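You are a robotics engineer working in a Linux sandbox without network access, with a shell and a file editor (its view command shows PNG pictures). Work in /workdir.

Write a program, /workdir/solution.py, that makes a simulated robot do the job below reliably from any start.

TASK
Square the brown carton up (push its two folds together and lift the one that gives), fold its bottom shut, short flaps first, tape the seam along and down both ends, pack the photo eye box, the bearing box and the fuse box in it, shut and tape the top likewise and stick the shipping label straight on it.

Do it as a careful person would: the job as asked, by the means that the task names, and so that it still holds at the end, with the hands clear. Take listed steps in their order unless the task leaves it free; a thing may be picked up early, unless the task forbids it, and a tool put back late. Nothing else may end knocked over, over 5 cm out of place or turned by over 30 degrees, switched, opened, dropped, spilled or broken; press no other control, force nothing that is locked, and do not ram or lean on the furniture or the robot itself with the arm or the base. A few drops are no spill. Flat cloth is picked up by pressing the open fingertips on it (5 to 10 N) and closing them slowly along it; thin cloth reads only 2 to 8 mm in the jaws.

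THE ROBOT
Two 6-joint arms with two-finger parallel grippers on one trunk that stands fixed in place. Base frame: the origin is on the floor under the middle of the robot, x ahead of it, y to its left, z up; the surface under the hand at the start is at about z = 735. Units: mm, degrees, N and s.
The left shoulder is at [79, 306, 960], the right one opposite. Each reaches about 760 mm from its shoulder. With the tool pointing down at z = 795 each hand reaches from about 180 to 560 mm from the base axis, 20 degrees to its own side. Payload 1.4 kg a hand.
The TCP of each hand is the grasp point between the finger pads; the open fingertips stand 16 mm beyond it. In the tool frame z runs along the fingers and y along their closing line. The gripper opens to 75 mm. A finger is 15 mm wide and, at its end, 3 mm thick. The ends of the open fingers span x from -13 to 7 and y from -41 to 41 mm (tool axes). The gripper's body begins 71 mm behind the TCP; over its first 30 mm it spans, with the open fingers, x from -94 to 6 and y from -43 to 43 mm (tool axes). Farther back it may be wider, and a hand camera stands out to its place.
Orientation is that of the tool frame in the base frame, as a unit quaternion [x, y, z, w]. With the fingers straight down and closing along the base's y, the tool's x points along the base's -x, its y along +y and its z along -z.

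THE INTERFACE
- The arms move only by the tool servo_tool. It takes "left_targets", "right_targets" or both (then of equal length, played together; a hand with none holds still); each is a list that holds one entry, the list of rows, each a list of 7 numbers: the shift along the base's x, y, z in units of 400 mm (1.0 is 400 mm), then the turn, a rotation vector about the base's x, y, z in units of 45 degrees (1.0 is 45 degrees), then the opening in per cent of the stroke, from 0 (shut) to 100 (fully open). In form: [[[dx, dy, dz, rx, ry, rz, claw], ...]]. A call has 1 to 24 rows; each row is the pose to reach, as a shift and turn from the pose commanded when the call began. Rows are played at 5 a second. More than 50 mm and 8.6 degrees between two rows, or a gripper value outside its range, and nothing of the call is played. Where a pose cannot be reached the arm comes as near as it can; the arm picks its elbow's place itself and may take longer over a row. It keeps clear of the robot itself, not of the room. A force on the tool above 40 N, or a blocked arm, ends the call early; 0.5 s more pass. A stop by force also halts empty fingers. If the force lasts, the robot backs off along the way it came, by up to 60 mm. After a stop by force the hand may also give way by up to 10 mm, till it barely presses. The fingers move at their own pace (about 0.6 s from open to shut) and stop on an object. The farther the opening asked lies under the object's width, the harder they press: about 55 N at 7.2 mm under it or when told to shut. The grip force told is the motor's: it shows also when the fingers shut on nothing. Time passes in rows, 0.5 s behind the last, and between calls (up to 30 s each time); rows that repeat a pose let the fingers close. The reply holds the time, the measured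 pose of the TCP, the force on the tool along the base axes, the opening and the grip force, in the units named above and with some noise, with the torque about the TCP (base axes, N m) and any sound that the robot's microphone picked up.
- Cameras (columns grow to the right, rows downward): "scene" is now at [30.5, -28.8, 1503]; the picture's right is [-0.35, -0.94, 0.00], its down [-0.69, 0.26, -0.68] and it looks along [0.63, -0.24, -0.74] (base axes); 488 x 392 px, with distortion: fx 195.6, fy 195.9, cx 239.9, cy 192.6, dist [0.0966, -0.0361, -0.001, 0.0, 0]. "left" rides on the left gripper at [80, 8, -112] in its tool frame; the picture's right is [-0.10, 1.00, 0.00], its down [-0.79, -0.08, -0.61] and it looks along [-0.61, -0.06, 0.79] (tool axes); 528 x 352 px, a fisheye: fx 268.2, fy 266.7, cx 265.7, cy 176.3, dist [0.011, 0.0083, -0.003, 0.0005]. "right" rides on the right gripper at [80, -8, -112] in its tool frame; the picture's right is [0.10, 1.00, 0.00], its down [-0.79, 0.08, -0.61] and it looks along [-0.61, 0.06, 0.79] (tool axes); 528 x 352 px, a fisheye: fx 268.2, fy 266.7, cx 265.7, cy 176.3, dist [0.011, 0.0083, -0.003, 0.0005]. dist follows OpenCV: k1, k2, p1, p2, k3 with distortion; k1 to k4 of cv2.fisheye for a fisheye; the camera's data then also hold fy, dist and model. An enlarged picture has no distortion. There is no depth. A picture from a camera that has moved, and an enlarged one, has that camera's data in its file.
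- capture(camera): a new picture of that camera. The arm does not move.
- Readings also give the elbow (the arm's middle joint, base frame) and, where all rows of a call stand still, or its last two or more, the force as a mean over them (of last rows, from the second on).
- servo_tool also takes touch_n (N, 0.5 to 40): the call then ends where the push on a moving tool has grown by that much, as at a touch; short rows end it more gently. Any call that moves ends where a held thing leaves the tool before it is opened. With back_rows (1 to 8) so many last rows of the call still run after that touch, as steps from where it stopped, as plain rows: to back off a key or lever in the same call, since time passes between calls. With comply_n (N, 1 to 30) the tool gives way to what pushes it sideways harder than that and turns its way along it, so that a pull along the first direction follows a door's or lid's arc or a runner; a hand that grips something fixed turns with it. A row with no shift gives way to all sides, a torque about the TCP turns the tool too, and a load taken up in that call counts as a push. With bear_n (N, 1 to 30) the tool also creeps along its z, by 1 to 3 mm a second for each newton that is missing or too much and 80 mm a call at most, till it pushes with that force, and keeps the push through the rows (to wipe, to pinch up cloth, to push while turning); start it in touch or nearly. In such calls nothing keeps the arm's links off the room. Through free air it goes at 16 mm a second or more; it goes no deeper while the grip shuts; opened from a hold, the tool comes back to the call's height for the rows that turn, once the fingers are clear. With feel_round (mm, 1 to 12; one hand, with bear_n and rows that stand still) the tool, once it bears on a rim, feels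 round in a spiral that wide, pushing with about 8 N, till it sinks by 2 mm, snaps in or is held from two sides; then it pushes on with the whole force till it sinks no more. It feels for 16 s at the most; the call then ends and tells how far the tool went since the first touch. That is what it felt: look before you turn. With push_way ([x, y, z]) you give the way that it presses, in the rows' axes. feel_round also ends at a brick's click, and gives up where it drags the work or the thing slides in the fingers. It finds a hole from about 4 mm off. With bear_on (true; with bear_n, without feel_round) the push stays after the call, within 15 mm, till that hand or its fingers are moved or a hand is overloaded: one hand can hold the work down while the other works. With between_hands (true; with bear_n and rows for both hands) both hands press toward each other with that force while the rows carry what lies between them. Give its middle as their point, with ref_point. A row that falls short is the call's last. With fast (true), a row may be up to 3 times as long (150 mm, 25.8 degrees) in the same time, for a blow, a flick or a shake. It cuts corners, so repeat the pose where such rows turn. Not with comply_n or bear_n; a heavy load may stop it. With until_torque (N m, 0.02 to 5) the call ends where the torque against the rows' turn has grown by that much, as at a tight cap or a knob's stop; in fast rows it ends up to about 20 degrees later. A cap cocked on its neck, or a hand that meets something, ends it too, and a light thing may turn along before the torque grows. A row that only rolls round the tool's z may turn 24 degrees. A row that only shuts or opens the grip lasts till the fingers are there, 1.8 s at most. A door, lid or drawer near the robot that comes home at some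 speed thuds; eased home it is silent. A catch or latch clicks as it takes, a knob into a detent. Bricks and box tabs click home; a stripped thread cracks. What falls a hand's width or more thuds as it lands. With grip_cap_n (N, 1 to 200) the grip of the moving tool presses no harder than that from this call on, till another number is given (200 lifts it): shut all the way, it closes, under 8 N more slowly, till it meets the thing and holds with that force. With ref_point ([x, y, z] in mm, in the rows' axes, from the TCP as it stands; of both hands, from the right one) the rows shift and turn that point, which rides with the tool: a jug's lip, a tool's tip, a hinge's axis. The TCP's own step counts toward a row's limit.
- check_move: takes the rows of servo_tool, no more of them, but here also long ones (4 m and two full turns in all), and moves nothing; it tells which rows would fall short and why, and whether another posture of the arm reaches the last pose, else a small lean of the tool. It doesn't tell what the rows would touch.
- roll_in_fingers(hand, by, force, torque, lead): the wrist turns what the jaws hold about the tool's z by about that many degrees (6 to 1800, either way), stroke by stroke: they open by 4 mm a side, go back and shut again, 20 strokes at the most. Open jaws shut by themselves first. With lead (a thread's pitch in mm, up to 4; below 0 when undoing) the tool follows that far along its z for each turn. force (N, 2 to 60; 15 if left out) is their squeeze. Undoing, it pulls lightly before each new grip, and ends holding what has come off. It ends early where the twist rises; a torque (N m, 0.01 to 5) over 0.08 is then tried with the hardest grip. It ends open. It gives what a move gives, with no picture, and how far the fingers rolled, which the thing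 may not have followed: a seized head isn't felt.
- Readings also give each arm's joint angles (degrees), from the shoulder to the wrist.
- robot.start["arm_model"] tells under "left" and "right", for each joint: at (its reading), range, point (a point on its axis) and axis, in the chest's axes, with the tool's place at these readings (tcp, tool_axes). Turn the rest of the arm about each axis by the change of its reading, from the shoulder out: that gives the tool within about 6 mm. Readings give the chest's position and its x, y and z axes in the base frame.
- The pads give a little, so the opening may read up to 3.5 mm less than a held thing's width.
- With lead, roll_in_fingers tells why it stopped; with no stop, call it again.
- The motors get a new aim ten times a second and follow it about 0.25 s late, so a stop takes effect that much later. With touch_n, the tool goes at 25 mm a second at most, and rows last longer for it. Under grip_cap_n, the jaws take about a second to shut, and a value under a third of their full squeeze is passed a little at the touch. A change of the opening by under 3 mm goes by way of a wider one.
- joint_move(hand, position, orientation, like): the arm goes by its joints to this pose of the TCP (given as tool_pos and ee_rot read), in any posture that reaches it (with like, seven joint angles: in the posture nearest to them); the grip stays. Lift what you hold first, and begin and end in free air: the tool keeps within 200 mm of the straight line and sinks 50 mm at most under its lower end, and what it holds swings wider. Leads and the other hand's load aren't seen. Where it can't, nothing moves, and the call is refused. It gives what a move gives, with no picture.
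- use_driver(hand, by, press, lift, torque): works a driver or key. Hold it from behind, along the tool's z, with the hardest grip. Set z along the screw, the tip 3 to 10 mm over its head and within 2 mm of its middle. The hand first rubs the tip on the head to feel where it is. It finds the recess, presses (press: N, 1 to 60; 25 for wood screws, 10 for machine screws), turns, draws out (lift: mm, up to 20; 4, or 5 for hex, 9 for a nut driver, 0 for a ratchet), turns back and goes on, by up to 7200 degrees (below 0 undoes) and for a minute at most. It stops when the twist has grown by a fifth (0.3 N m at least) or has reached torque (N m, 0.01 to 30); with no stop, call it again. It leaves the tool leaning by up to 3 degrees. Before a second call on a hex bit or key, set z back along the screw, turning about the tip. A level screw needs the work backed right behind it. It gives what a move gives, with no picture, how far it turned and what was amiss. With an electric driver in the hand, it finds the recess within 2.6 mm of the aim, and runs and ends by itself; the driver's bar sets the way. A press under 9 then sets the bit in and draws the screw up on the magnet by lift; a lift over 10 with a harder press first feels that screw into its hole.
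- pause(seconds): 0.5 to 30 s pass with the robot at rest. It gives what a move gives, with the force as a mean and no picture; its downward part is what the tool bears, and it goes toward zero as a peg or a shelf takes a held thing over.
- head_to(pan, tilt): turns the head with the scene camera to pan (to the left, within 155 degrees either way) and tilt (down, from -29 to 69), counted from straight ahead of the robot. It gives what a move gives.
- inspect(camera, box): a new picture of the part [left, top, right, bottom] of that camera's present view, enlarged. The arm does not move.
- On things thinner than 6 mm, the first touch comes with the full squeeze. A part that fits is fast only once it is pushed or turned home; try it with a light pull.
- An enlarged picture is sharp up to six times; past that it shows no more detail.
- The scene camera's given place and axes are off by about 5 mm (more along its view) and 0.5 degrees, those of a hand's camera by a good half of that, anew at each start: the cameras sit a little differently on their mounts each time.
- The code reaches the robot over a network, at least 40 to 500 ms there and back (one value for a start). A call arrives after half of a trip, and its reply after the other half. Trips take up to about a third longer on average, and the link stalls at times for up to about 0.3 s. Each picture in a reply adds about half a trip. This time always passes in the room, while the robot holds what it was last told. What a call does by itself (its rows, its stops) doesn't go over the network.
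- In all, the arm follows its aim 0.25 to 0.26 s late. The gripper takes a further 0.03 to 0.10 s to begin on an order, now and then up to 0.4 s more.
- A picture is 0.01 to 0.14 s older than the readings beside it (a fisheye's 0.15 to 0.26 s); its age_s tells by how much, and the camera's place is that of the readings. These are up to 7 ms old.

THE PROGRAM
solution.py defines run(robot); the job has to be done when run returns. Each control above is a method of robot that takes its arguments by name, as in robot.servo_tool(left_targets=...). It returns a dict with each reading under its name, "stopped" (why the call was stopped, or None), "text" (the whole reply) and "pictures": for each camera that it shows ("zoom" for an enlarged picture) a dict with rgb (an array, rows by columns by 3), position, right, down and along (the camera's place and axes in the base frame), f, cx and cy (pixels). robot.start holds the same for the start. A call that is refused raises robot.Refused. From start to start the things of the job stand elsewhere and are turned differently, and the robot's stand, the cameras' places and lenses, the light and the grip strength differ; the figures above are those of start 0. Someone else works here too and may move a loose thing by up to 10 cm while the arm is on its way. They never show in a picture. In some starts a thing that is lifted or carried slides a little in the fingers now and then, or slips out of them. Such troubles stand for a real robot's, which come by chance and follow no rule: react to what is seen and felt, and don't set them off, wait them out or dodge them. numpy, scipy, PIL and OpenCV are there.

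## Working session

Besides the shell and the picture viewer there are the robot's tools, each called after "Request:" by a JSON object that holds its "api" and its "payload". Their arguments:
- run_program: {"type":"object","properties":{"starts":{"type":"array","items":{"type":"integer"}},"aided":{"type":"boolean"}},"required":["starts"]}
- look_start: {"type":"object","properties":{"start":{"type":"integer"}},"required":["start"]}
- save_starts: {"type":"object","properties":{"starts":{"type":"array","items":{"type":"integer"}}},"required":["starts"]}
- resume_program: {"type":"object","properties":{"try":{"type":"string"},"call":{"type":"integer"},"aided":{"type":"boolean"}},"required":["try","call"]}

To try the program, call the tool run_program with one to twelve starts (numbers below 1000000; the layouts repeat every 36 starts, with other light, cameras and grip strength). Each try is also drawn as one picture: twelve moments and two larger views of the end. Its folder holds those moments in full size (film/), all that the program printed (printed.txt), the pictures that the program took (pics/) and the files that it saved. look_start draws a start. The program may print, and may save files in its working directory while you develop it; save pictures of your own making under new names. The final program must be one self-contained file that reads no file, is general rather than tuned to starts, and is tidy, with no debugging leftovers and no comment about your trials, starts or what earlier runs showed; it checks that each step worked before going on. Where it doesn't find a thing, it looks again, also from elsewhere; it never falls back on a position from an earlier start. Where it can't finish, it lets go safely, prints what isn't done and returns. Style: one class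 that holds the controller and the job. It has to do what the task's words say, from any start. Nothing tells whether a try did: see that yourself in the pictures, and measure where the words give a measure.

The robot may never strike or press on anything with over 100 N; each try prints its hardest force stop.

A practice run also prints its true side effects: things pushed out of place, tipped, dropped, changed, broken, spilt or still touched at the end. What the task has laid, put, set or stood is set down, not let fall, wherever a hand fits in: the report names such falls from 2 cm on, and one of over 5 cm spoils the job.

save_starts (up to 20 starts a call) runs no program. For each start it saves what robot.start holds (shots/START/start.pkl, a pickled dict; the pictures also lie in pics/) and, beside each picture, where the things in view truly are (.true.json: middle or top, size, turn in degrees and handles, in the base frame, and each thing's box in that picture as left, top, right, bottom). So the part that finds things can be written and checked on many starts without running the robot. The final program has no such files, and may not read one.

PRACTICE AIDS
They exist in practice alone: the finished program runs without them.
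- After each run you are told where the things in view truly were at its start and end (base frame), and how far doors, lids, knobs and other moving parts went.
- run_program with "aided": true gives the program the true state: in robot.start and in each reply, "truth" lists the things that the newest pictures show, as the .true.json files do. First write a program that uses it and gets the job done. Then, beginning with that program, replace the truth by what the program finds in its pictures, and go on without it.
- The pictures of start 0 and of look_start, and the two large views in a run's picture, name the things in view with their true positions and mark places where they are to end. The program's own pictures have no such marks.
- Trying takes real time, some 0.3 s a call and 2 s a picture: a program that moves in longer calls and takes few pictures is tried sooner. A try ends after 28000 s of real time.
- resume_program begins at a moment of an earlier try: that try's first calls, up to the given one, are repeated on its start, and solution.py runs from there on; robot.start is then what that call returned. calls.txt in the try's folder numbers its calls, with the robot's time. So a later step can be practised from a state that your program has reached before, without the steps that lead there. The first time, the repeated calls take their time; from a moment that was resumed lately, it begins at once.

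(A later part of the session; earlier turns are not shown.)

```bash
cd /workdir && cat src/d_ways.py; cat ed.py
```

```text
# ---------------------------------------------------------------- room for the arms
# What is in the way is a list of blocks, each given by its eight corners.

def pairs(*balls):
    return [(x, side * y, z, radius, side * opens) for x, y, z, radius, opens in balls for side in (1, -1)]


# Balls round a hand: middle, radius and the share of the opening that they move by.
FINGER_BALLS = np.array(pairs((-3, 1, -4, 4, .5), (-12, 1, -36, 7, .5)))
HAND_BALLS = np.array(pairs((-15, 13, -74, 13, .5), (-66, 13, -76, 13, .5), (-3, 17, -72, 9, .5), (-4, 33, -99, 10, 0),
                            (-84, 33, -99, 10, 0), (-78, 20, -135, 16, 0))
                      + [(-44, 0, -135, 34, 0), (-44, 0, -182, 36, 0), (80, 0, -128, 18, 0), (35, 0, -145, 8, 0)])
BALLS = np.vstack([FINGER_BALLS, HAND_BALLS])
HAND_BLOCKS = [block((-30, 7), (-12, 12), (-50, 0)), block((-94, 6), (-45, 45), (-220, -70)),
               block((0, 98), (-18, 18), (-150, -110))]
TRUNK_FRONT = 170.
TRUNK = [block((-85, 125), (-415, 415), (600, 895)), block((-85, TRUNK_FRONT), (-436, 436), (600, 862)),
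         block((-70, 50), (-60, 60), (895, 1600)),
         block((15, 122), (255, 345), (895, 1000)), block((15, 122), (-345, -255), (895, 1000))]
UPPER_ARM_BLOCK = block((-45, 45), (-45, 45), (0, UPPER_ARM + 40))
FOREARM_BLOCK = block((0, FOREARM + 35), (-40, 40), (0, ELBOW_RISE + 40))
WRIST_MOTOR = block([0], [0], (55, 80))              # it stands out along the fifth joint's axis
OPEN_WALLS = [carry(turn(Z, 90 * k), block((half, 400), (-400, 400), (0, UPRIGHT + HALF_HEIGHTS[0] + FLAP)))
              for k, half in enumerate((CARTON_LENGTH / 2, CARTON_WIDTH / 2) * 2)]
HULLS = {'label': [block((-34, 86), (-61, 61), (0, FEEDER_HEIGHT + 4)),
                   block((-58, -34), (-39, 39), (0, FEEDER_HEIGHT + 4))],
         'tape gun': [block((-153, -10), (-30, -6), (0, 47)), block((-16, 165), (-63, 62), (0, 58))],
         'leaflet': [carry(LEAFLET_FACE, block((0, 295), (-215, 215), (-80, 5)))]}

# What a hand holds: its weight, its centre of gravity, the point that it presses with, and balls round it.
Load = namedtuple('Load', 'weight centre point balls')
EMPTY = Load(0., 0 * Z, 0 * Z, np.empty((0, 5)))


def load_of(grip, weight, centre, point, balls):
    """A load from a thing's own points and the hand's pose on it."""
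    balls = np.array(balls, float)
    centre, point, *middles = carry(inverse(grip), np.vstack([centre, point, balls[:, :3]]))
    return Load(weight, centre, point, np.column_stack([middles, balls[:, 3], 0 * balls[:, 3]]))


def bounds(shape):
    corners = np.concatenate([corners for _, corners in shape])
    return block(*zip(corners.min(0), corners.max(0)))


def floor_balls(hull):
    """Balls that fill the ground under a block."""
    radius = min(25, *(hull[7] - hull[0])[:2] / 2)
    xs, ys = (np.linspace(low + radius, high - radius, 1 + int((high - low) / 2 / radius))
              for low, high in zip(hull[0, :2], hull[7, :2]))
    return block(xs, ys, [radius]), radius


def hand_balls(poses, widths, balls):
    return carry(poses, balls[:, :3] + np.multiply.outer(widths, np.outer(balls[:, 4], Y)))


def gap(points, corners):
    """How far points are from a block; negative inside it."""
    edges = corners[[4, 2, 1]] - corners[0]
    axes = edges / length(edges)[:, None]
    local = axes @ points.reshape(-1, 3).T - (axes @ corners.mean(0))[:, None]
    beyond = abs(local) - length(edges)[:, None] / 2
    outside = np.sqrt((np.maximum(beyond, 0) ** 2).sum(0))
    return (outside + np.minimum(beyond.max(0), 0)).reshape(points.shape[:-1])


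def dread(margin, scale):
    """The cost of a margin: 20 where none is left, and rising evenly from a little beyond that."""
    short = -margin / scale
    return 20 * np.exp(np.minimum(short, 1)) * np.maximum(short, 1)


def labour(moves):
    """The cost of the carton's moves."""
    return abs(moves) @ (1 / 70, 1 / 70, 1 / 25)


def search(cost, start, spread, count=70, rounds=5):
    """Random search round one start or several; cost takes a stack of values. Gives the best values and their cost."""
    random = np.random.default_rng(0)
    trials = np.atleast_2d(start).astype(float)
    best, costs = trials[:0], []
    for k in range(rounds + 1):
        best, costs = np.vstack([best, trials]), np.r_[costs, cost(trials)]
        best, costs = best[np.argsort(costs)[:4]], np.sort(costs)[:4]
        trials = (best[random.integers(len(best), size=count)]
                  + random.normal(size=(count, len(spread))) * spread / 1.9 ** k)
    return best[0], costs[0]


# ---------------------------------------------------------------- ways of a hand
# Each point of a way has a pose, an opening, the force to exert, and the share of the carton's move
# that is done by then. An action is a list of options, each a cost and the ways of its phases.
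# Actions are given in the frame of the thing that they work on.

Way = namedtuple('Way', 'poses widths forces shares')
MIRROR = np.diag([1., -1, 1, 1])
ACROSS = turn(Z, 90)                                 # brings the hands to the carton's short walls


def way(poses, widths=0., forces=0 * Z, shares=0.):
    count = np.broadcast_shapes((1,), poses.shape[:-2], np.shape(widths), np.shape(forces)[:-1], np.shape(shares))
    return Way(np.broadcast_to(poses, count + (4, 4)), np.broadcast_to(widths, count),
               np.broadcast_to(forces, count + (3,)), np.broadcast_to(shares, count))


def chain(ways):
    return Way(*map(np.concatenate, zip(*ways)))


def part(whole, index):
    return Way(*(field[index] for field in whole))


def split(whole, *cuts):
    return [part(whole, slice(first, last)) for first, last in zip((0, *cuts), (*cuts, None))]


def moved(frame, whole):
    return whole._replace(poses=frame @ whole.poses, forces=direct(frame, whole.forces))


def urged(whole, force):
    """A way with a force against friction added where it takes a thing along."""
    steps = np.diff(origin(whole.poses), axis=0) * (np.diff(whole.shares) > 0)[:, None]
    return whole._replace(forces=whole.forces + force * np.vstack([0 * Z, steps / (length(steps)[:, None] + 1e-9)]))


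def against(hold, other):
    """A hand stays where its way ends, and holds the carton against the other hand's way."""
    return way(hold.poses[-1], hold.widths[-1], hold.forces[-1] - .8 * other.forces * (X + Y))


def sided(hand, whole):
    """A way that is given for the left side, on this hand's side."""
    return whole if hand == 'left' else moved(MIRROR, whole._replace(poses=whole.poses @ MIRROR))


def between(start, goal, shares):
    """Frames on the table, these shares of the way from one place to another."""
    start, goal = np.asarray(start)[..., None, :], np.asarray(goal)[..., None, :]
    return on_table(*np.moveaxis(start + np.asarray(shares)[:, None] * (goal - start), -1, 0))


def columns(*rows):
    return np.array(rows, float).T


def vectors(x, y, z):
    return np.stack(np.broadcast_arrays(x, y, z), -1)


def aim(azimuth, tilt, roll=0):
    """Fingers that point down, tilted toward azimuth; without roll the camera is under them."""
    return turn(Z, azimuth) @ turn(Y, -tilt) @ DOWN @ turn(Z, roll)


def styles(*choices):
    """Each choice maps its values to their costs."""
    for style in itertools.product(*choices):
        yield sum(choice[value] for choice, value in zip(choices, style)), style


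def clear_of(blocks, action, scale=3, most=40):
    """The options of an action in which the hand itself keeps clear of these blocks."""
    options = []
    for cost, phases in action:
        whole = chain(phases)
        balls = hand_balls(whole.poses, whole.widths, HAND_BALLS)
        cost += sum(dread((gap(balls, corners) - HAND_BALLS[:, 3]).min(), scale) for corners in blocks) / 4
        if cost < most:
            options.append((cost, phases))
    return options


def touching(points, forces, shares=0.):
    """Shut fingertips, held in any way, go to these points."""
    return [(cost, [way(shift(*np.transpose(points)) @ aim(*style), 0, forces, shares)])
            for cost, style in styles(dict.fromkeys(range(0, 360, 30), 0), {20: 0, 40: 1, 50: 3}, {0: 0, 75: 1, -75: 1})
            if style[1] < 45 or style[2]]


def sliding(x, y):
    """Presses on the folded carton and takes it along."""
    rise, push, shares = columns((50, 0, 0), (5, 0, 0), (0, 2, 0), (0, 6, 0), *((0, 6, k / 6) for k in range(1, 7)),
                                 (0, 6, 1), (0, 6, 1), (3, 0, 1), (50, 0, 1))
    return touching(vectors(x, y, 9 + rise), np.outer(-push, Z), shares)


def dragging(middle, flaps=(0, 1), bend=0):
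    """Pinches one of these standing long flaps and takes the carton along, or bends the flap outward."""
    rise, width, shares = columns((60, 30, 0), (0, 30, 0), (0, 0, 0), *((0, 0, k / 10) for k in range(1, 11)),
                                  (0, 30, 1), (60, 30, 1))
    outward = np.interp(shares, (0, .4, .8, 1), (0, 1, 1, .15))
    hinge = shift(0, -CARTON_WIDTH / 2, middle + HALF_HEIGHTS[0]) @ turn(X, bend * outward)
    forces = np.outer(outward * (width == 0), -bend / 5 * Z)
    action = []
    leans = {15: 0, -15: 0, 0: 0, 30: 1, -30: 1, 42: 3, -42: 3}
    for cost, (flap, roll, lean, x) in styles(dict.fromkeys(flaps, 0), {0: 0, 180: 0}, leans, {0: 0, 55: 1, -55: 1}):
        poses = turn(Z, 180 * (1 - flap)) @ hinge @ shift(x, -BOARD / 2, 41 + rise) @ aim(roll, lean)
        action.append((cost, split(way(poses, width, forces, shares), 2, 3, 13, 14)))
    return action


# Points of the wall that leans out while the lying carton is bent beyond square.
SWEEP = carry(shift(-CARTON_LENGTH / 2) @ turn(Y, 43), block((-40, -75, -110), np.linspace(-120, 120, 5), [0]))


def squaring(hand, pusher, corner, height=8.5):
    """One hand stays at the lower fold; the other pushes the far fold up, over to its stop and lets it spring back.

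    The folded carton gives only if shut fingertips push at the very hinge, at about this height.
    Once it has risen, they open and take the fold between them.
    """
    folded = corner < 10
    if folded:
        angle, push = columns(*[(FLAT, 0)] * 5, (FLAT, 4), (FLAT, 9), (FLAT, 14), (FLAT, 19), (3, 22), (6, 22),
                              (10, 22), (15, 21), (20, 19), (26, 15), (32, 10), (38, 6), (45, 4), (60, 3), (75, 3),
                              (90, 3.5), (102, 4), (112, 4))
    else:
        angle = np.r_[[corner] * 4, np.linspace(corner, 112, 19)]
        push = np.interp(angle - corner, (0, 20), (0, 4)) / sin(np.clip(angle, 30, 90))
    angle = np.r_[angle, 112, 112, 120, 126, 132, 137, 125, 112, 100, 88, 75, 60, 60]
    push = np.r_[push, 4.7, 4.7, [4.] * 4, [0.] * 7]
    out, up = CARTON_LENGTH / 2 + 148 * cos(angle), height - 5.6 + 148 * sin(angle)
    slope = np.r_[bearing(out + 107.5, up - 1.5)[:23], [70] * 13]
    forces, width = vectors(0, -push * cos(slope), -push * sin(slope)), 0
    if hand == pusher:
        tilt = np.interp(angle, (0, 60, 90, 150), (28, 43, 43, 15))
        width = np.interp(np.arange(36), (17, 19), (0 if folded else 16, 16))
        out[[0, 1, 2, 3, 4, -1]] += 22, 22, 22, 14, -2, 30
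        up[:4] += (70, 0, 1 - height, 0) if folded else (70, 20, 20, 12)
        up[-3:] += 16, 42, 75
        forces[8:23, 2] += .5
    else:
        tilt, forces = np.interp(angle, (45, 105), (28, 50))[:25], forces[:25]
        out, up = np.r_[[130] * 3, 119, 110, [107.5] * 18, 170, 220], np.r_[70, 9, 1, [1.5] * 20, 15, 70]
        forces[3:, 2], forces[23:] = -1, 0
    forces[2, 2] = -2.5 * folded
    action = []
    tilts = {0: 0, 40: 2} if hand == pusher else {0: 0, 40: 1, 50: 3}
    for cost, (azimuth, least, roll) in styles({0: 0, 15: .5, -15: .5, 30: 2, -30: 2, 45: 5}, tilts, {90: 0, -90: 0}):
        whole = way(shift(0, out, up) @ aim(azimuth - 90, np.maximum(tilt, least), roll), width, forces)
        action.append((cost, split(moved(ACROSS, sided(hand, whole)), 2, 3, 5, 9, 16, 23, 25, 29)))
    return action


def tipping(hand, frame, half, before, after, quarters=1):
    """Open fingertips squeeze the carton, take it along and tip it away from the robot, by a quarter turn or none.

    half is its half width between the hands, before and after are the heights of its middle.
    """
    angles = np.linspace(0, 90, 13)
    heights = 9 + before * cos(angles) + after * sin(angles) if quarters else before + 0 * angles
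    out, up, angle, push = columns((45, before + 45, 15, 0), (18, before, 0, 0), (2, before, 0, 0), (1, before, 0, 7),
                                   *((1, height, .92 * a, 7) for a, height in zip(angles, heights)),
                                   (1, after, 83, 7), (1, after, 83, 0),
                                   (30, after + 5, 70, 0), (50, after + 70, 55, 0))
    forces = vectors(0, -push, .7 * quarters * (push > 0))
    shares = np.r_[[0] * 4, angles / 90, [1] * 4]
    action = []
    for cost, (cone, first, roll) in styles({34: 0, 44: 1, 54: 4}, dict.fromkeys((30, 15, 45, 60, 0), 0),
                                            {90: 0, -90: 0}):
        poses = shift(0, half + out, up) @ turn(Y, first + (angle if quarters else 45)) @ aim(cone - 90, 90, roll)
        action.append((cost, split(moved(frame, sided(hand, way(poses, 48, forces, shares))), 2, 4, 18)))
    return action


# The quarter turns: the frame, the half width between the hands, and the heights of the carton's middle.
STAND_UP = ACROSS, CARTON_LENGTH / 2 + BOARD, CARTON_WIDTH / 2 + BOARD, UPSIDE_DOWN
LAY_ON_END = shift(), CARTON_WIDTH / 2 + BOARD, UPSIDE_DOWN, CARTON_LENGTH / 2 + BOARD
SET_UPRIGHT = shift(), CARTON_WIDTH / 2 + BOARD, CARTON_LENGTH / 2 + BOARD, UPRIGHT


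def shoving(quarters, middle):
    """The motion that only takes the standing carton along, by the walls that face the hands when it is turned so."""
    return turn(Z, 90 * quarters), (CARTON_WIDTH, CARTON_LENGTH)[quarters % 2] / 2 + BOARD, middle, middle, 0


def flap_point(half, hinge, angle, radius, off):
    """The y and z of a point outside the left flap, and the way into that flap."""
    inward = vectors(0, -cos(angle), -sin(angle))
    return (half - radius * sin(angle) + (BOARD + off) * cos(angle),
            hinge + radius * cos(angle) + (BOARD + off) * sin(angle), inward)


def creasing(hand, middle, rest=0):
    """One finger folds a short flap in, and the other pinches it against its wall, so that it stays level.

    Before that the right hand backs the wall under its flap, for the left hand's turn.
    """
    backing = [(0, -10, 10), (0, -10, 1), (0, -10, 10)] if hand == 'right' else [(0, 56, 10)] * 3
    angles = 0, 10, 20, 35, 50, 70, 90, 110, 120, 130, 140, 150, 162
    angle, radius, off = columns((0, 96, 35), (0, 56, 10), *backing, (0, 56, 10),
                                 *((a, 56 - a / 26, 1.5) for a in angles),
                                 *((a, 52, 6.5) for a in (140, 125, 110, 90, 70, 50)), (50, 52, 45))
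    tilt, back = np.interp(angle, (0, 90, 140), (28, 22, 16)), off > 2
    y, z, inward = flap_point(CARTON_LENGTH / 2, middle + HALF_HEIGHTS[1], angle, radius, off)
< truncated lines 301-428 >
...cking it."""
    yaws = dict.fromkeys(range(0, 360, 90 if box.long == box.wide else 180), 0)
    skews, sides = ({0: 0, 20: 4, -20: 4}, {0: 0, 10: 3, -10: 3}) if askew else ({0: 0}, {0: 0})
    action = []
    for cost, (yaw, skew, side) in styles(yaws, skews, sides):
        pose = turn(Z, yaw + skew) @ shift(z=box.high / 2) @ turn(X, side) @ shift(z=-box.high / 2) @ grip
        action.append((cost, taking(pose, min(75, box.wide + 22 + abs(skew) / 2))))
    return action


def pushing(box, direction):
    """Open fingertips push a box at the middle of a side, or reach over it and pull."""
    half = (box.wide if direction % 180 else box.long) / 2
    back, up, shares = columns((19, 85, 0), (19, 11, 0), *((6, 11, k / 6) for k in range(7)), (19, 11, 1), (19, 85, 1))
    action = []
    slants = {(25, 0): 0, (42, 0): 0, (5, 180): 0, (25, 180): 0, (-18, 180): 1, (-35, 180): 3}
    for cost, (side, (tilt, roll)) in styles({0: 0, 22: 1, -22: 1}, slants):
        x = -half - back + (box.high - 11) * min(0, sin(tilt) / cos(tilt))
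        poses = turn(Z, direction) @ shift(x, 0, up) @ turn(X, side) @ aim(0, tilt, roll)
        action.append((cost, [way(poses, 22, shares=shares)]))
    return action


def putting(box, grip):
    return [(0, leaving(shift(z=np.array([70, 10, 0])) @ grip, box.wide + 16))]


def packing(box, grip):
    """Lowers a box to its berth, leaning toward the carton's middle to keep the fingers off the wall.

    It must lie out of reach of the short flaps when these are creased.
    """
    free = CARTON_LENGTH / 2 - 2 - np.sqrt(FLAP ** 2 - (2 * HALF_HEIGHTS[1] - box.high) ** 2) - box.long / 2
    x, y = np.clip(box.berth[0], -abs(free), abs(free)), box.berth[1]
    up, inside, eased = columns((200, .3, 1), (150, .4, .6), (100, .7, .2), (55, 1, 0), (14, 1, 0), (0, 1, 0))
    action = []
    for cost, (yaw, side, (ease_x, ease_y)) in styles({0: 0, 180: 0}, {13: 0, 18: .5}, {
            (0, 0): 0, (25, 0): 1, (-25, 0): 1, (0, 22): 1, (0, -22): 1}):
        poses = (shift(x, y * inside, 2 * BOARD + box.wide / 2 * sin(side) + up) @ turn(Y, ease_x * eased)
                 @ turn(X, np.sign(y) * side * inside + ease_y * eased) @ turn(Z, yaw) @ grip)
        action.append((cost, leaving(poses, box.wide + 8)))
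    return clear_of(OPEN_WALLS[1::2], clear_of(OPEN_WALLS[::2], action, 7, 5), 2, 9)


def label_grip(slant, roll):
    """A level pinch, about the point where it holds the label."""
    return turn(Z, slant) @ aim(0, 90, roll)


def peeling(grip):
    x, z, width = columns((-110, 60, 34), (-92, 10, 34), (-67, 0, 34), (-43, -1, 34), (-43, -1, 0), (-47, 15, 0),
                          (-67, 45, 0), (-117, 100, 0))
    return [(0, split(way(shift(x, 0, FEEDER_HEIGHT + z) @ turn(Y, 20) @ grip, width), 1, 4, 5))]


def sticking(frame, grip):
    """Lays the label's far end down and then, when that is held, the end in the fingers."""
    x, z, width = columns((-19, 95, 0), (-21, 50, 0), (-35, 30, 0), (-42, 9, 0), (-42, 9, 10),
                          (-73, 15, 10), (-85, 40, 10))
    return [(cost, split(way(frame @ shift(x, 0, z) @ turn(Y, pitch) @ grip, width), 1, 3, 4, 5))
            for cost, (pitch,) in styles({23: 0, 33: 1.5, 43: 4})]


def pinning(frame):
    """Holds the label's far end down, and later leaves it."""
    z, push = columns((60, 0), (15, 0), (0, 5), (0, 5), (60, 0))
    return [(cost, split(whole, 4)) for cost, (whole,) in touching(carry(frame, vectors(45, 0, z)), np.outer(-push, Z))]


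def dabbing(frame):
    """Presses the label on, spot by spot; rubbing would drag the carton."""
    spots, dab = [(45, 0), (15, 0), (-15, 0), (-45, 0)], [(12, 0), (0, 6), (0, 6), (12, 0)]
    x, y, z, push = columns((*spots[0], 60, 0), *((*spot, *row) for spot in spots for row in dab), (*spots[-1], 60, 0))
    return touching(carry(frame, vectors(x, y, z)), np.outer(-push, Z))

import sys
def sub(f, a, b, n=1):
    p='/workdir/'+(f if '.' in f else [x for x in ['src/'+y for y in sorted(__import__('os').listdir('/workdir/src'))] if x[4]==f][0])
    s=open(p).read()
    if s.count(a)!=n: print('!!',f,s.count(a),repr(a[:70])); return
    open(p,'w').write(s.replace(a,b))
def swap(f, start, end, new):
    """replace from start marker up to (not including) end marker"""
    p='/workdir/'+(f if '.' in f else [x for x in ['src/'+y for y in sorted(__import__('os').listdir('/workdir/src'))] if x[4]==f][0])
    s=open(p).read()
    if s.count(start)!=1: print('!!',f,s.count(start),repr(start[:70])); return
    i=s.index(start); j=s.index(end,i+len(start)) if end else len(s)
    open(p,'w').write(s[:i]+new+s[j:])
```

```bash
cd /workdir && sed -n 298,430p src/d_ways.py; cat gs.py | head -30; grep -n "" runs/055_start1011/calls.txt | wc -l; ls runs/055_start1011 | head; cat runs/055_start1011/printed.txt
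```

```text
                                 *((a, 52, 6.5) for a in (140, 125, 110, 90, 70, 50)), (50, 52, 45))
    tilt, back = np.interp(angle, (0, 90, 140), (28, 22, 16)), off > 2
    y, z, inward = flap_point(CARTON_LENGTH / 2, middle + HALF_HEIGHTS[1], angle, radius, off)
    pinch = (CARTON_LENGTH / 2 - y + 1.9 + 8 * (angle < 145)) / cos(tilt)
    width = np.minimum(75, pinch + (75 - pinch) * np.interp(angle, (110, 140), (1, 0)) + 10 * back)
    forces = inward * (np.interp(angle - rest, (0, 20, 90), (0, 4.6, 4)) * (angle < 145) * ~back)[:, None]
    finger = shift(0, y, z) @ turn(X, -tilt) @ shift(y=width / 2 + 1.5)
    action = []
    for cost, (lean, roll, x) in styles({8: 0, -5: 0, 20: 1, 32: 3}, {0: 0, 180: 0},
                                        {-35: 0, -15: 0, 10: 0, 35: 0, 55: 1}):
        whole = way(shift(x) @ finger @ aim(0, lean, roll), width, forces)
        action.append((cost, split(moved(ACROSS, sided(hand, whole)), 2, 4, 6, 19)))
    return clear_of([corners for _, corners in placed(shift(z=middle), carton_shape())[1::6]], action, most=6)


def folding(hand, middle, rest=0):
    """Shut fingertips fold a long flap down from where it rests, and later leave it.

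    They push just as hard as it resists; otherwise they would slide down to its hinge.
    """
    angle, radius, off = columns((0, 85, 50), (0, 55, 10),
                                 *((a, 55, 3) for a in (0, 7, 14, 22, 30, 40, 40, 50, 60, 70, 80)),
                                 (90, 53, 2), (60, 55, 12), (30, 70, 40))
    push = np.interp(angle - min(rest, SPRUNG), (0, 20, 50, 90), (0, 8.2, 7.8, 7.2)) * (off < 5)
    y, z, inward = flap_point(CARTON_WIDTH / 2, middle + HALF_HEIGHTS[0], angle, radius, off)
    forces = inward * push[:, None]
    return [(cost, split(sided(hand, way(shift(0, y, z) @ aim(azimuth - 90, tilt, roll), 0, forces)), 2, 14))
            for cost, (azimuth, tilt, roll) in styles({0: 0, 20: .5, -20: .5, 40: 2}, {38: 0, 50: 1}, {90: 0, -90: 0})]


def holding(middle):
    """The left hand holds both long flaps down, at first on the seam and then beside it."""
    top = middle + HALF_HEIGHTS[0] + BOARD
    y, z, push = columns((30, 70, 0), (17, 50, 0), (8, 35, 3), (0, 20, 6), (-5, 8, 9), (-5, 0, 15), (19, 14, 0))
    seam = [(cost, split(way(shift(-45, y, top + z) @ aim(azimuth, tilt, roll), 41, np.outer(-push, Z)), 6))
            for cost, (azimuth, tilt, roll) in styles({-48: 0, -38: .5, -28: 2, -58: 2}, {40: 0, 47: 2, 30: 2}, {0: 0})]
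    x, y, z, push = columns((-40, 75, 30, 0), (0, 57, 10, 0), (0, 57, 0, 2.5), (0, 57, 0, 2.5), (0, 57, 0, 14),
                            (0, 57, 8, 0), (0, 110, 70, 0))
    side = [(cost, split(way(shift(x, y, top + z) @ aim(azimuth, tilt, roll), 0, np.outer(-push, Z)), 5))
            for cost, (azimuth, tilt, roll) in styles({-65: 0, -80: 0, -50: 2}, {48: 0, 40: 2},
                                                      {0: 0, 45: .5, -45: .5})]
    return seam, side


def gun_grip(tilt, x, side=0):
    """The hand's pose on the gun's handle. If it leans to the side, the gun turns with it as the fingers shut."""
    return shift(x, -18, -2) @ turn(X, -side) @ aim(0, tilt) @ shift(z=TIP)


def slid(grip, pitch, rise):
    """A grip on the gun after that has turned and sunk in the fingers."""
    return shift(z=rise) @ grip @ shift(z=-TIP) @ turn(Y, -pitch) @ shift(z=TIP)


GUN_GRIPS = list(styles({21: 0, 27: 2, 33: 5}, {-43: 0, -60: 4}, {0: 0, 7: 2}))


def gun_load(grip):
    return load_of(grip, 4.5, (10, -3, -3), ROLLER,
                   [(38, 8.5, 0, 56), (*ROLLER, 28), (-135, -18, 0, 20), (-80, -18, 0, 20)])


def taping(middle, grip, low):
    """The roller goes up the far wall, along the seam and down the near wall, where the blade cuts.

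    It presses on the walls and the top, and hardly at all round the edges; the tape breaks if that stretch is long.
    Each row holds the roller's x and z, the slope of the handle, and the forces along x and downward.
    The slope low keeps the blade off the near wall.
    """
    wall, top = CARTON_LENGTH / 2 + BOARD + ROLLER_RADIUS, BOARD + ROLLER_RADIUS + 2
    first, last = (-49, -46) if middle == UPRIGHT else (-58, -52)
    behind = [(wall + 24, 25, 70, 0, 0), (wall + 14, first, 76, 0, 0)]
    far_wall = [(wall, first, 76, -2, 0), *((wall - 3, z, 76, -6, 0) for z in (first, first, -28, -9, -9))]
    far_edge = [(wall, -9, 76, -1, 0), (wall, 5, 74, -1, 0), (119, 18, 72, -.5, 0),
                (107, top + 1, 70, -.5, 0), (97, top, 70, -.5, .7)]
    first_part = [(96, top, 70, -.8, 4), (95, top, 70, -.8, 8), (95, top, 70, -.8, 8), (58, top, 76, -.5, 9)]
    second_part = [(20, top, 67, 0, 9), (-40, top, 55, 0, 9), (-80, top, 47, 0, 8), (-98, top, 45, 0, 7),
                   (-98, top, 45, 0, 7), (-101, top, 45, 0, 1), (-120, 19, 43, 0, 0), (-131, 4, 43, 0, 0)]
    near_edge = [(-129, -14, low, 0, .4), (-wall, -17, low, 2, .4),
                 (-wall, -20, low, 5.5, .4), (-wall, -23, low, 5.5, .4)]
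    near_wall = [(-wall, z, low, 5.5, 1) for z in (-33, last)]
    cut = [*((-wall, last, handle, 2.5, 1) for handle in (50, 55, 60)),
           (-wall, last, 64, 3.5, 1), (-wall, last + 6, 70, 3.5, 1)]
    away = [(-140, last - 4, 52, 0, 0), (-150, -38, 51, 0, 0), (-150, 25, 51, 0, 0)]

    def phase(rows):
        x, z, handle, push, press = columns(*rows)
        poses = shift(x, 0, middle + HALF_HEIGHTS[0] + z) @ turn(Y, handle) @ turn(X, 90) @ shift(*-ROLLER) @ grip
        return way(poses, 0, vectors(push, 0, -press))
    return [(0, [*map(phase, (behind, far_wall, far_edge, first_part, second_part, near_edge, near_wall, cut, away))])]


def towing():
    """Pinches the end of the gun's handle and draws the gun over the table."""
    rise, width, shares = columns((45, 52, 0), (0, 52, 0), (0, 0, 0), *((0, 0, k / 10) for k in range(1, 11)),
                                  (0, 52, 1), (45, 52, 1))
    return [(cost, split(way(shift(z=GUN_REST + rise) @ gun_grip(*style), width, shares=shares), 2, 3, 13, 14))
            for cost, style in styles({20: 0, 33: 0, 47: 0}, {-95: 0, -125: 1}, {0: 0, 7: 2})]


def taking(grip, width, rise=80):
    """The phases in which a hand comes down on a thing, shuts and lifts it."""
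    poses = shift(z=np.array([rise, rise / 2, 0, 0, 6, rise])) @ grip
    return split(way(poses, (width, width, width, 0, 0, 0)), 1, 3, 4)


def leaving(poses, width):
    """The phases in which a hand sets a thing down along these poses, opens and goes back."""
    forces = np.outer(np.arange(len(poses)) == len(poses) - 1, -1.5 * Z)
    return [way(poses, 0, forces), way(poses[-1], width), way(poses[-2::-1], width)]


def arming():
    return [(cost, taking(shift(z=GUN_REST) @ gun_grip(*style), 52, 100)) for cost, style in GUN_GRIPS]


def box_grip(box, lean, x):
    return shift(x, 0, box.high - 16) @ aim(0, lean)


def box_grips(box):
    return [(hand, box_grip(box, lean, 0)) for hand in SIDE for lean in (0, 15, 30, 44, -15, -30, -44)]


def box_load(box, grip):
    balls = [(side * (box.long - box.wide) / 2, 0, box.high / 2, box.wide / 2) for side in (1, -1)]
    return load_of(grip, box.weight, Z * box.high / 2, 0 * Z, balls)


def picking(box, grip, askew=True):
    """Where the hand does not reach otherwise, it may take the box askew; that will not do for packing it."""
    yaws = dict.fromkeys(range(0, 360, 90 if box.long == box.wide else 180), 0)
    skews, sides = ({0: 0, 20: 4, -20: 4}, {0: 0, 10: 3, -10: 3}) if askew else ({0: 0}, {0: 0})
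import glob, re, sys
for f in sorted(glob.glob(f'runs/{sys.argv[1]}_start*/log.txt')):
    L = open(f).read().split('\n')
    for i, l in enumerate(L):
        if 'gun grip' in l:
            nxt = L[i + 1:i + 30]
            k = next((j for j, x in enumerate(nxt) if 'confirm' in x), None)
            if k is None or k > 4 or any('gun grip' in x for x in nxt[:k]): continue
            seq = []
            for x in nxt[k:]:
                seq.append(x[15:].strip())
                if 'gun_seat' in x or 'let_go' in x: break
            g = re.search(r'grip \[(.*?)\] tilt (\S+) cost (\S+)', l)
            fol = [re.search(r'r \[(.*?)\] e\[(.*?)\].* w(\d+)', x) for x in seq if x.startswith('r [')]
            sq = lambda s: ','.join(s.split())
            shut = next((m for m in fol if int(m[3]) < 45), None)
            print(f[5:-8].replace('_start', ':'), l[:4], 'x%s t%s c%s' % (round(float(g[1].split()[0])), g[2], g[3]), 'at', sq(fol[0][1]) if fol else '', 'conf', sq(seq[0][10:-1]), 'e', sq(fol[0][2]) if fol else '', '| shut', shut and sq(shut[2]), shut and shut[3], 'TRIM' * any('trim' in x for x in seq), '|', sq(seq[-1])[9:60])
521
calls.txt
film
film.png
pics
printed.txt
solution.py
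```

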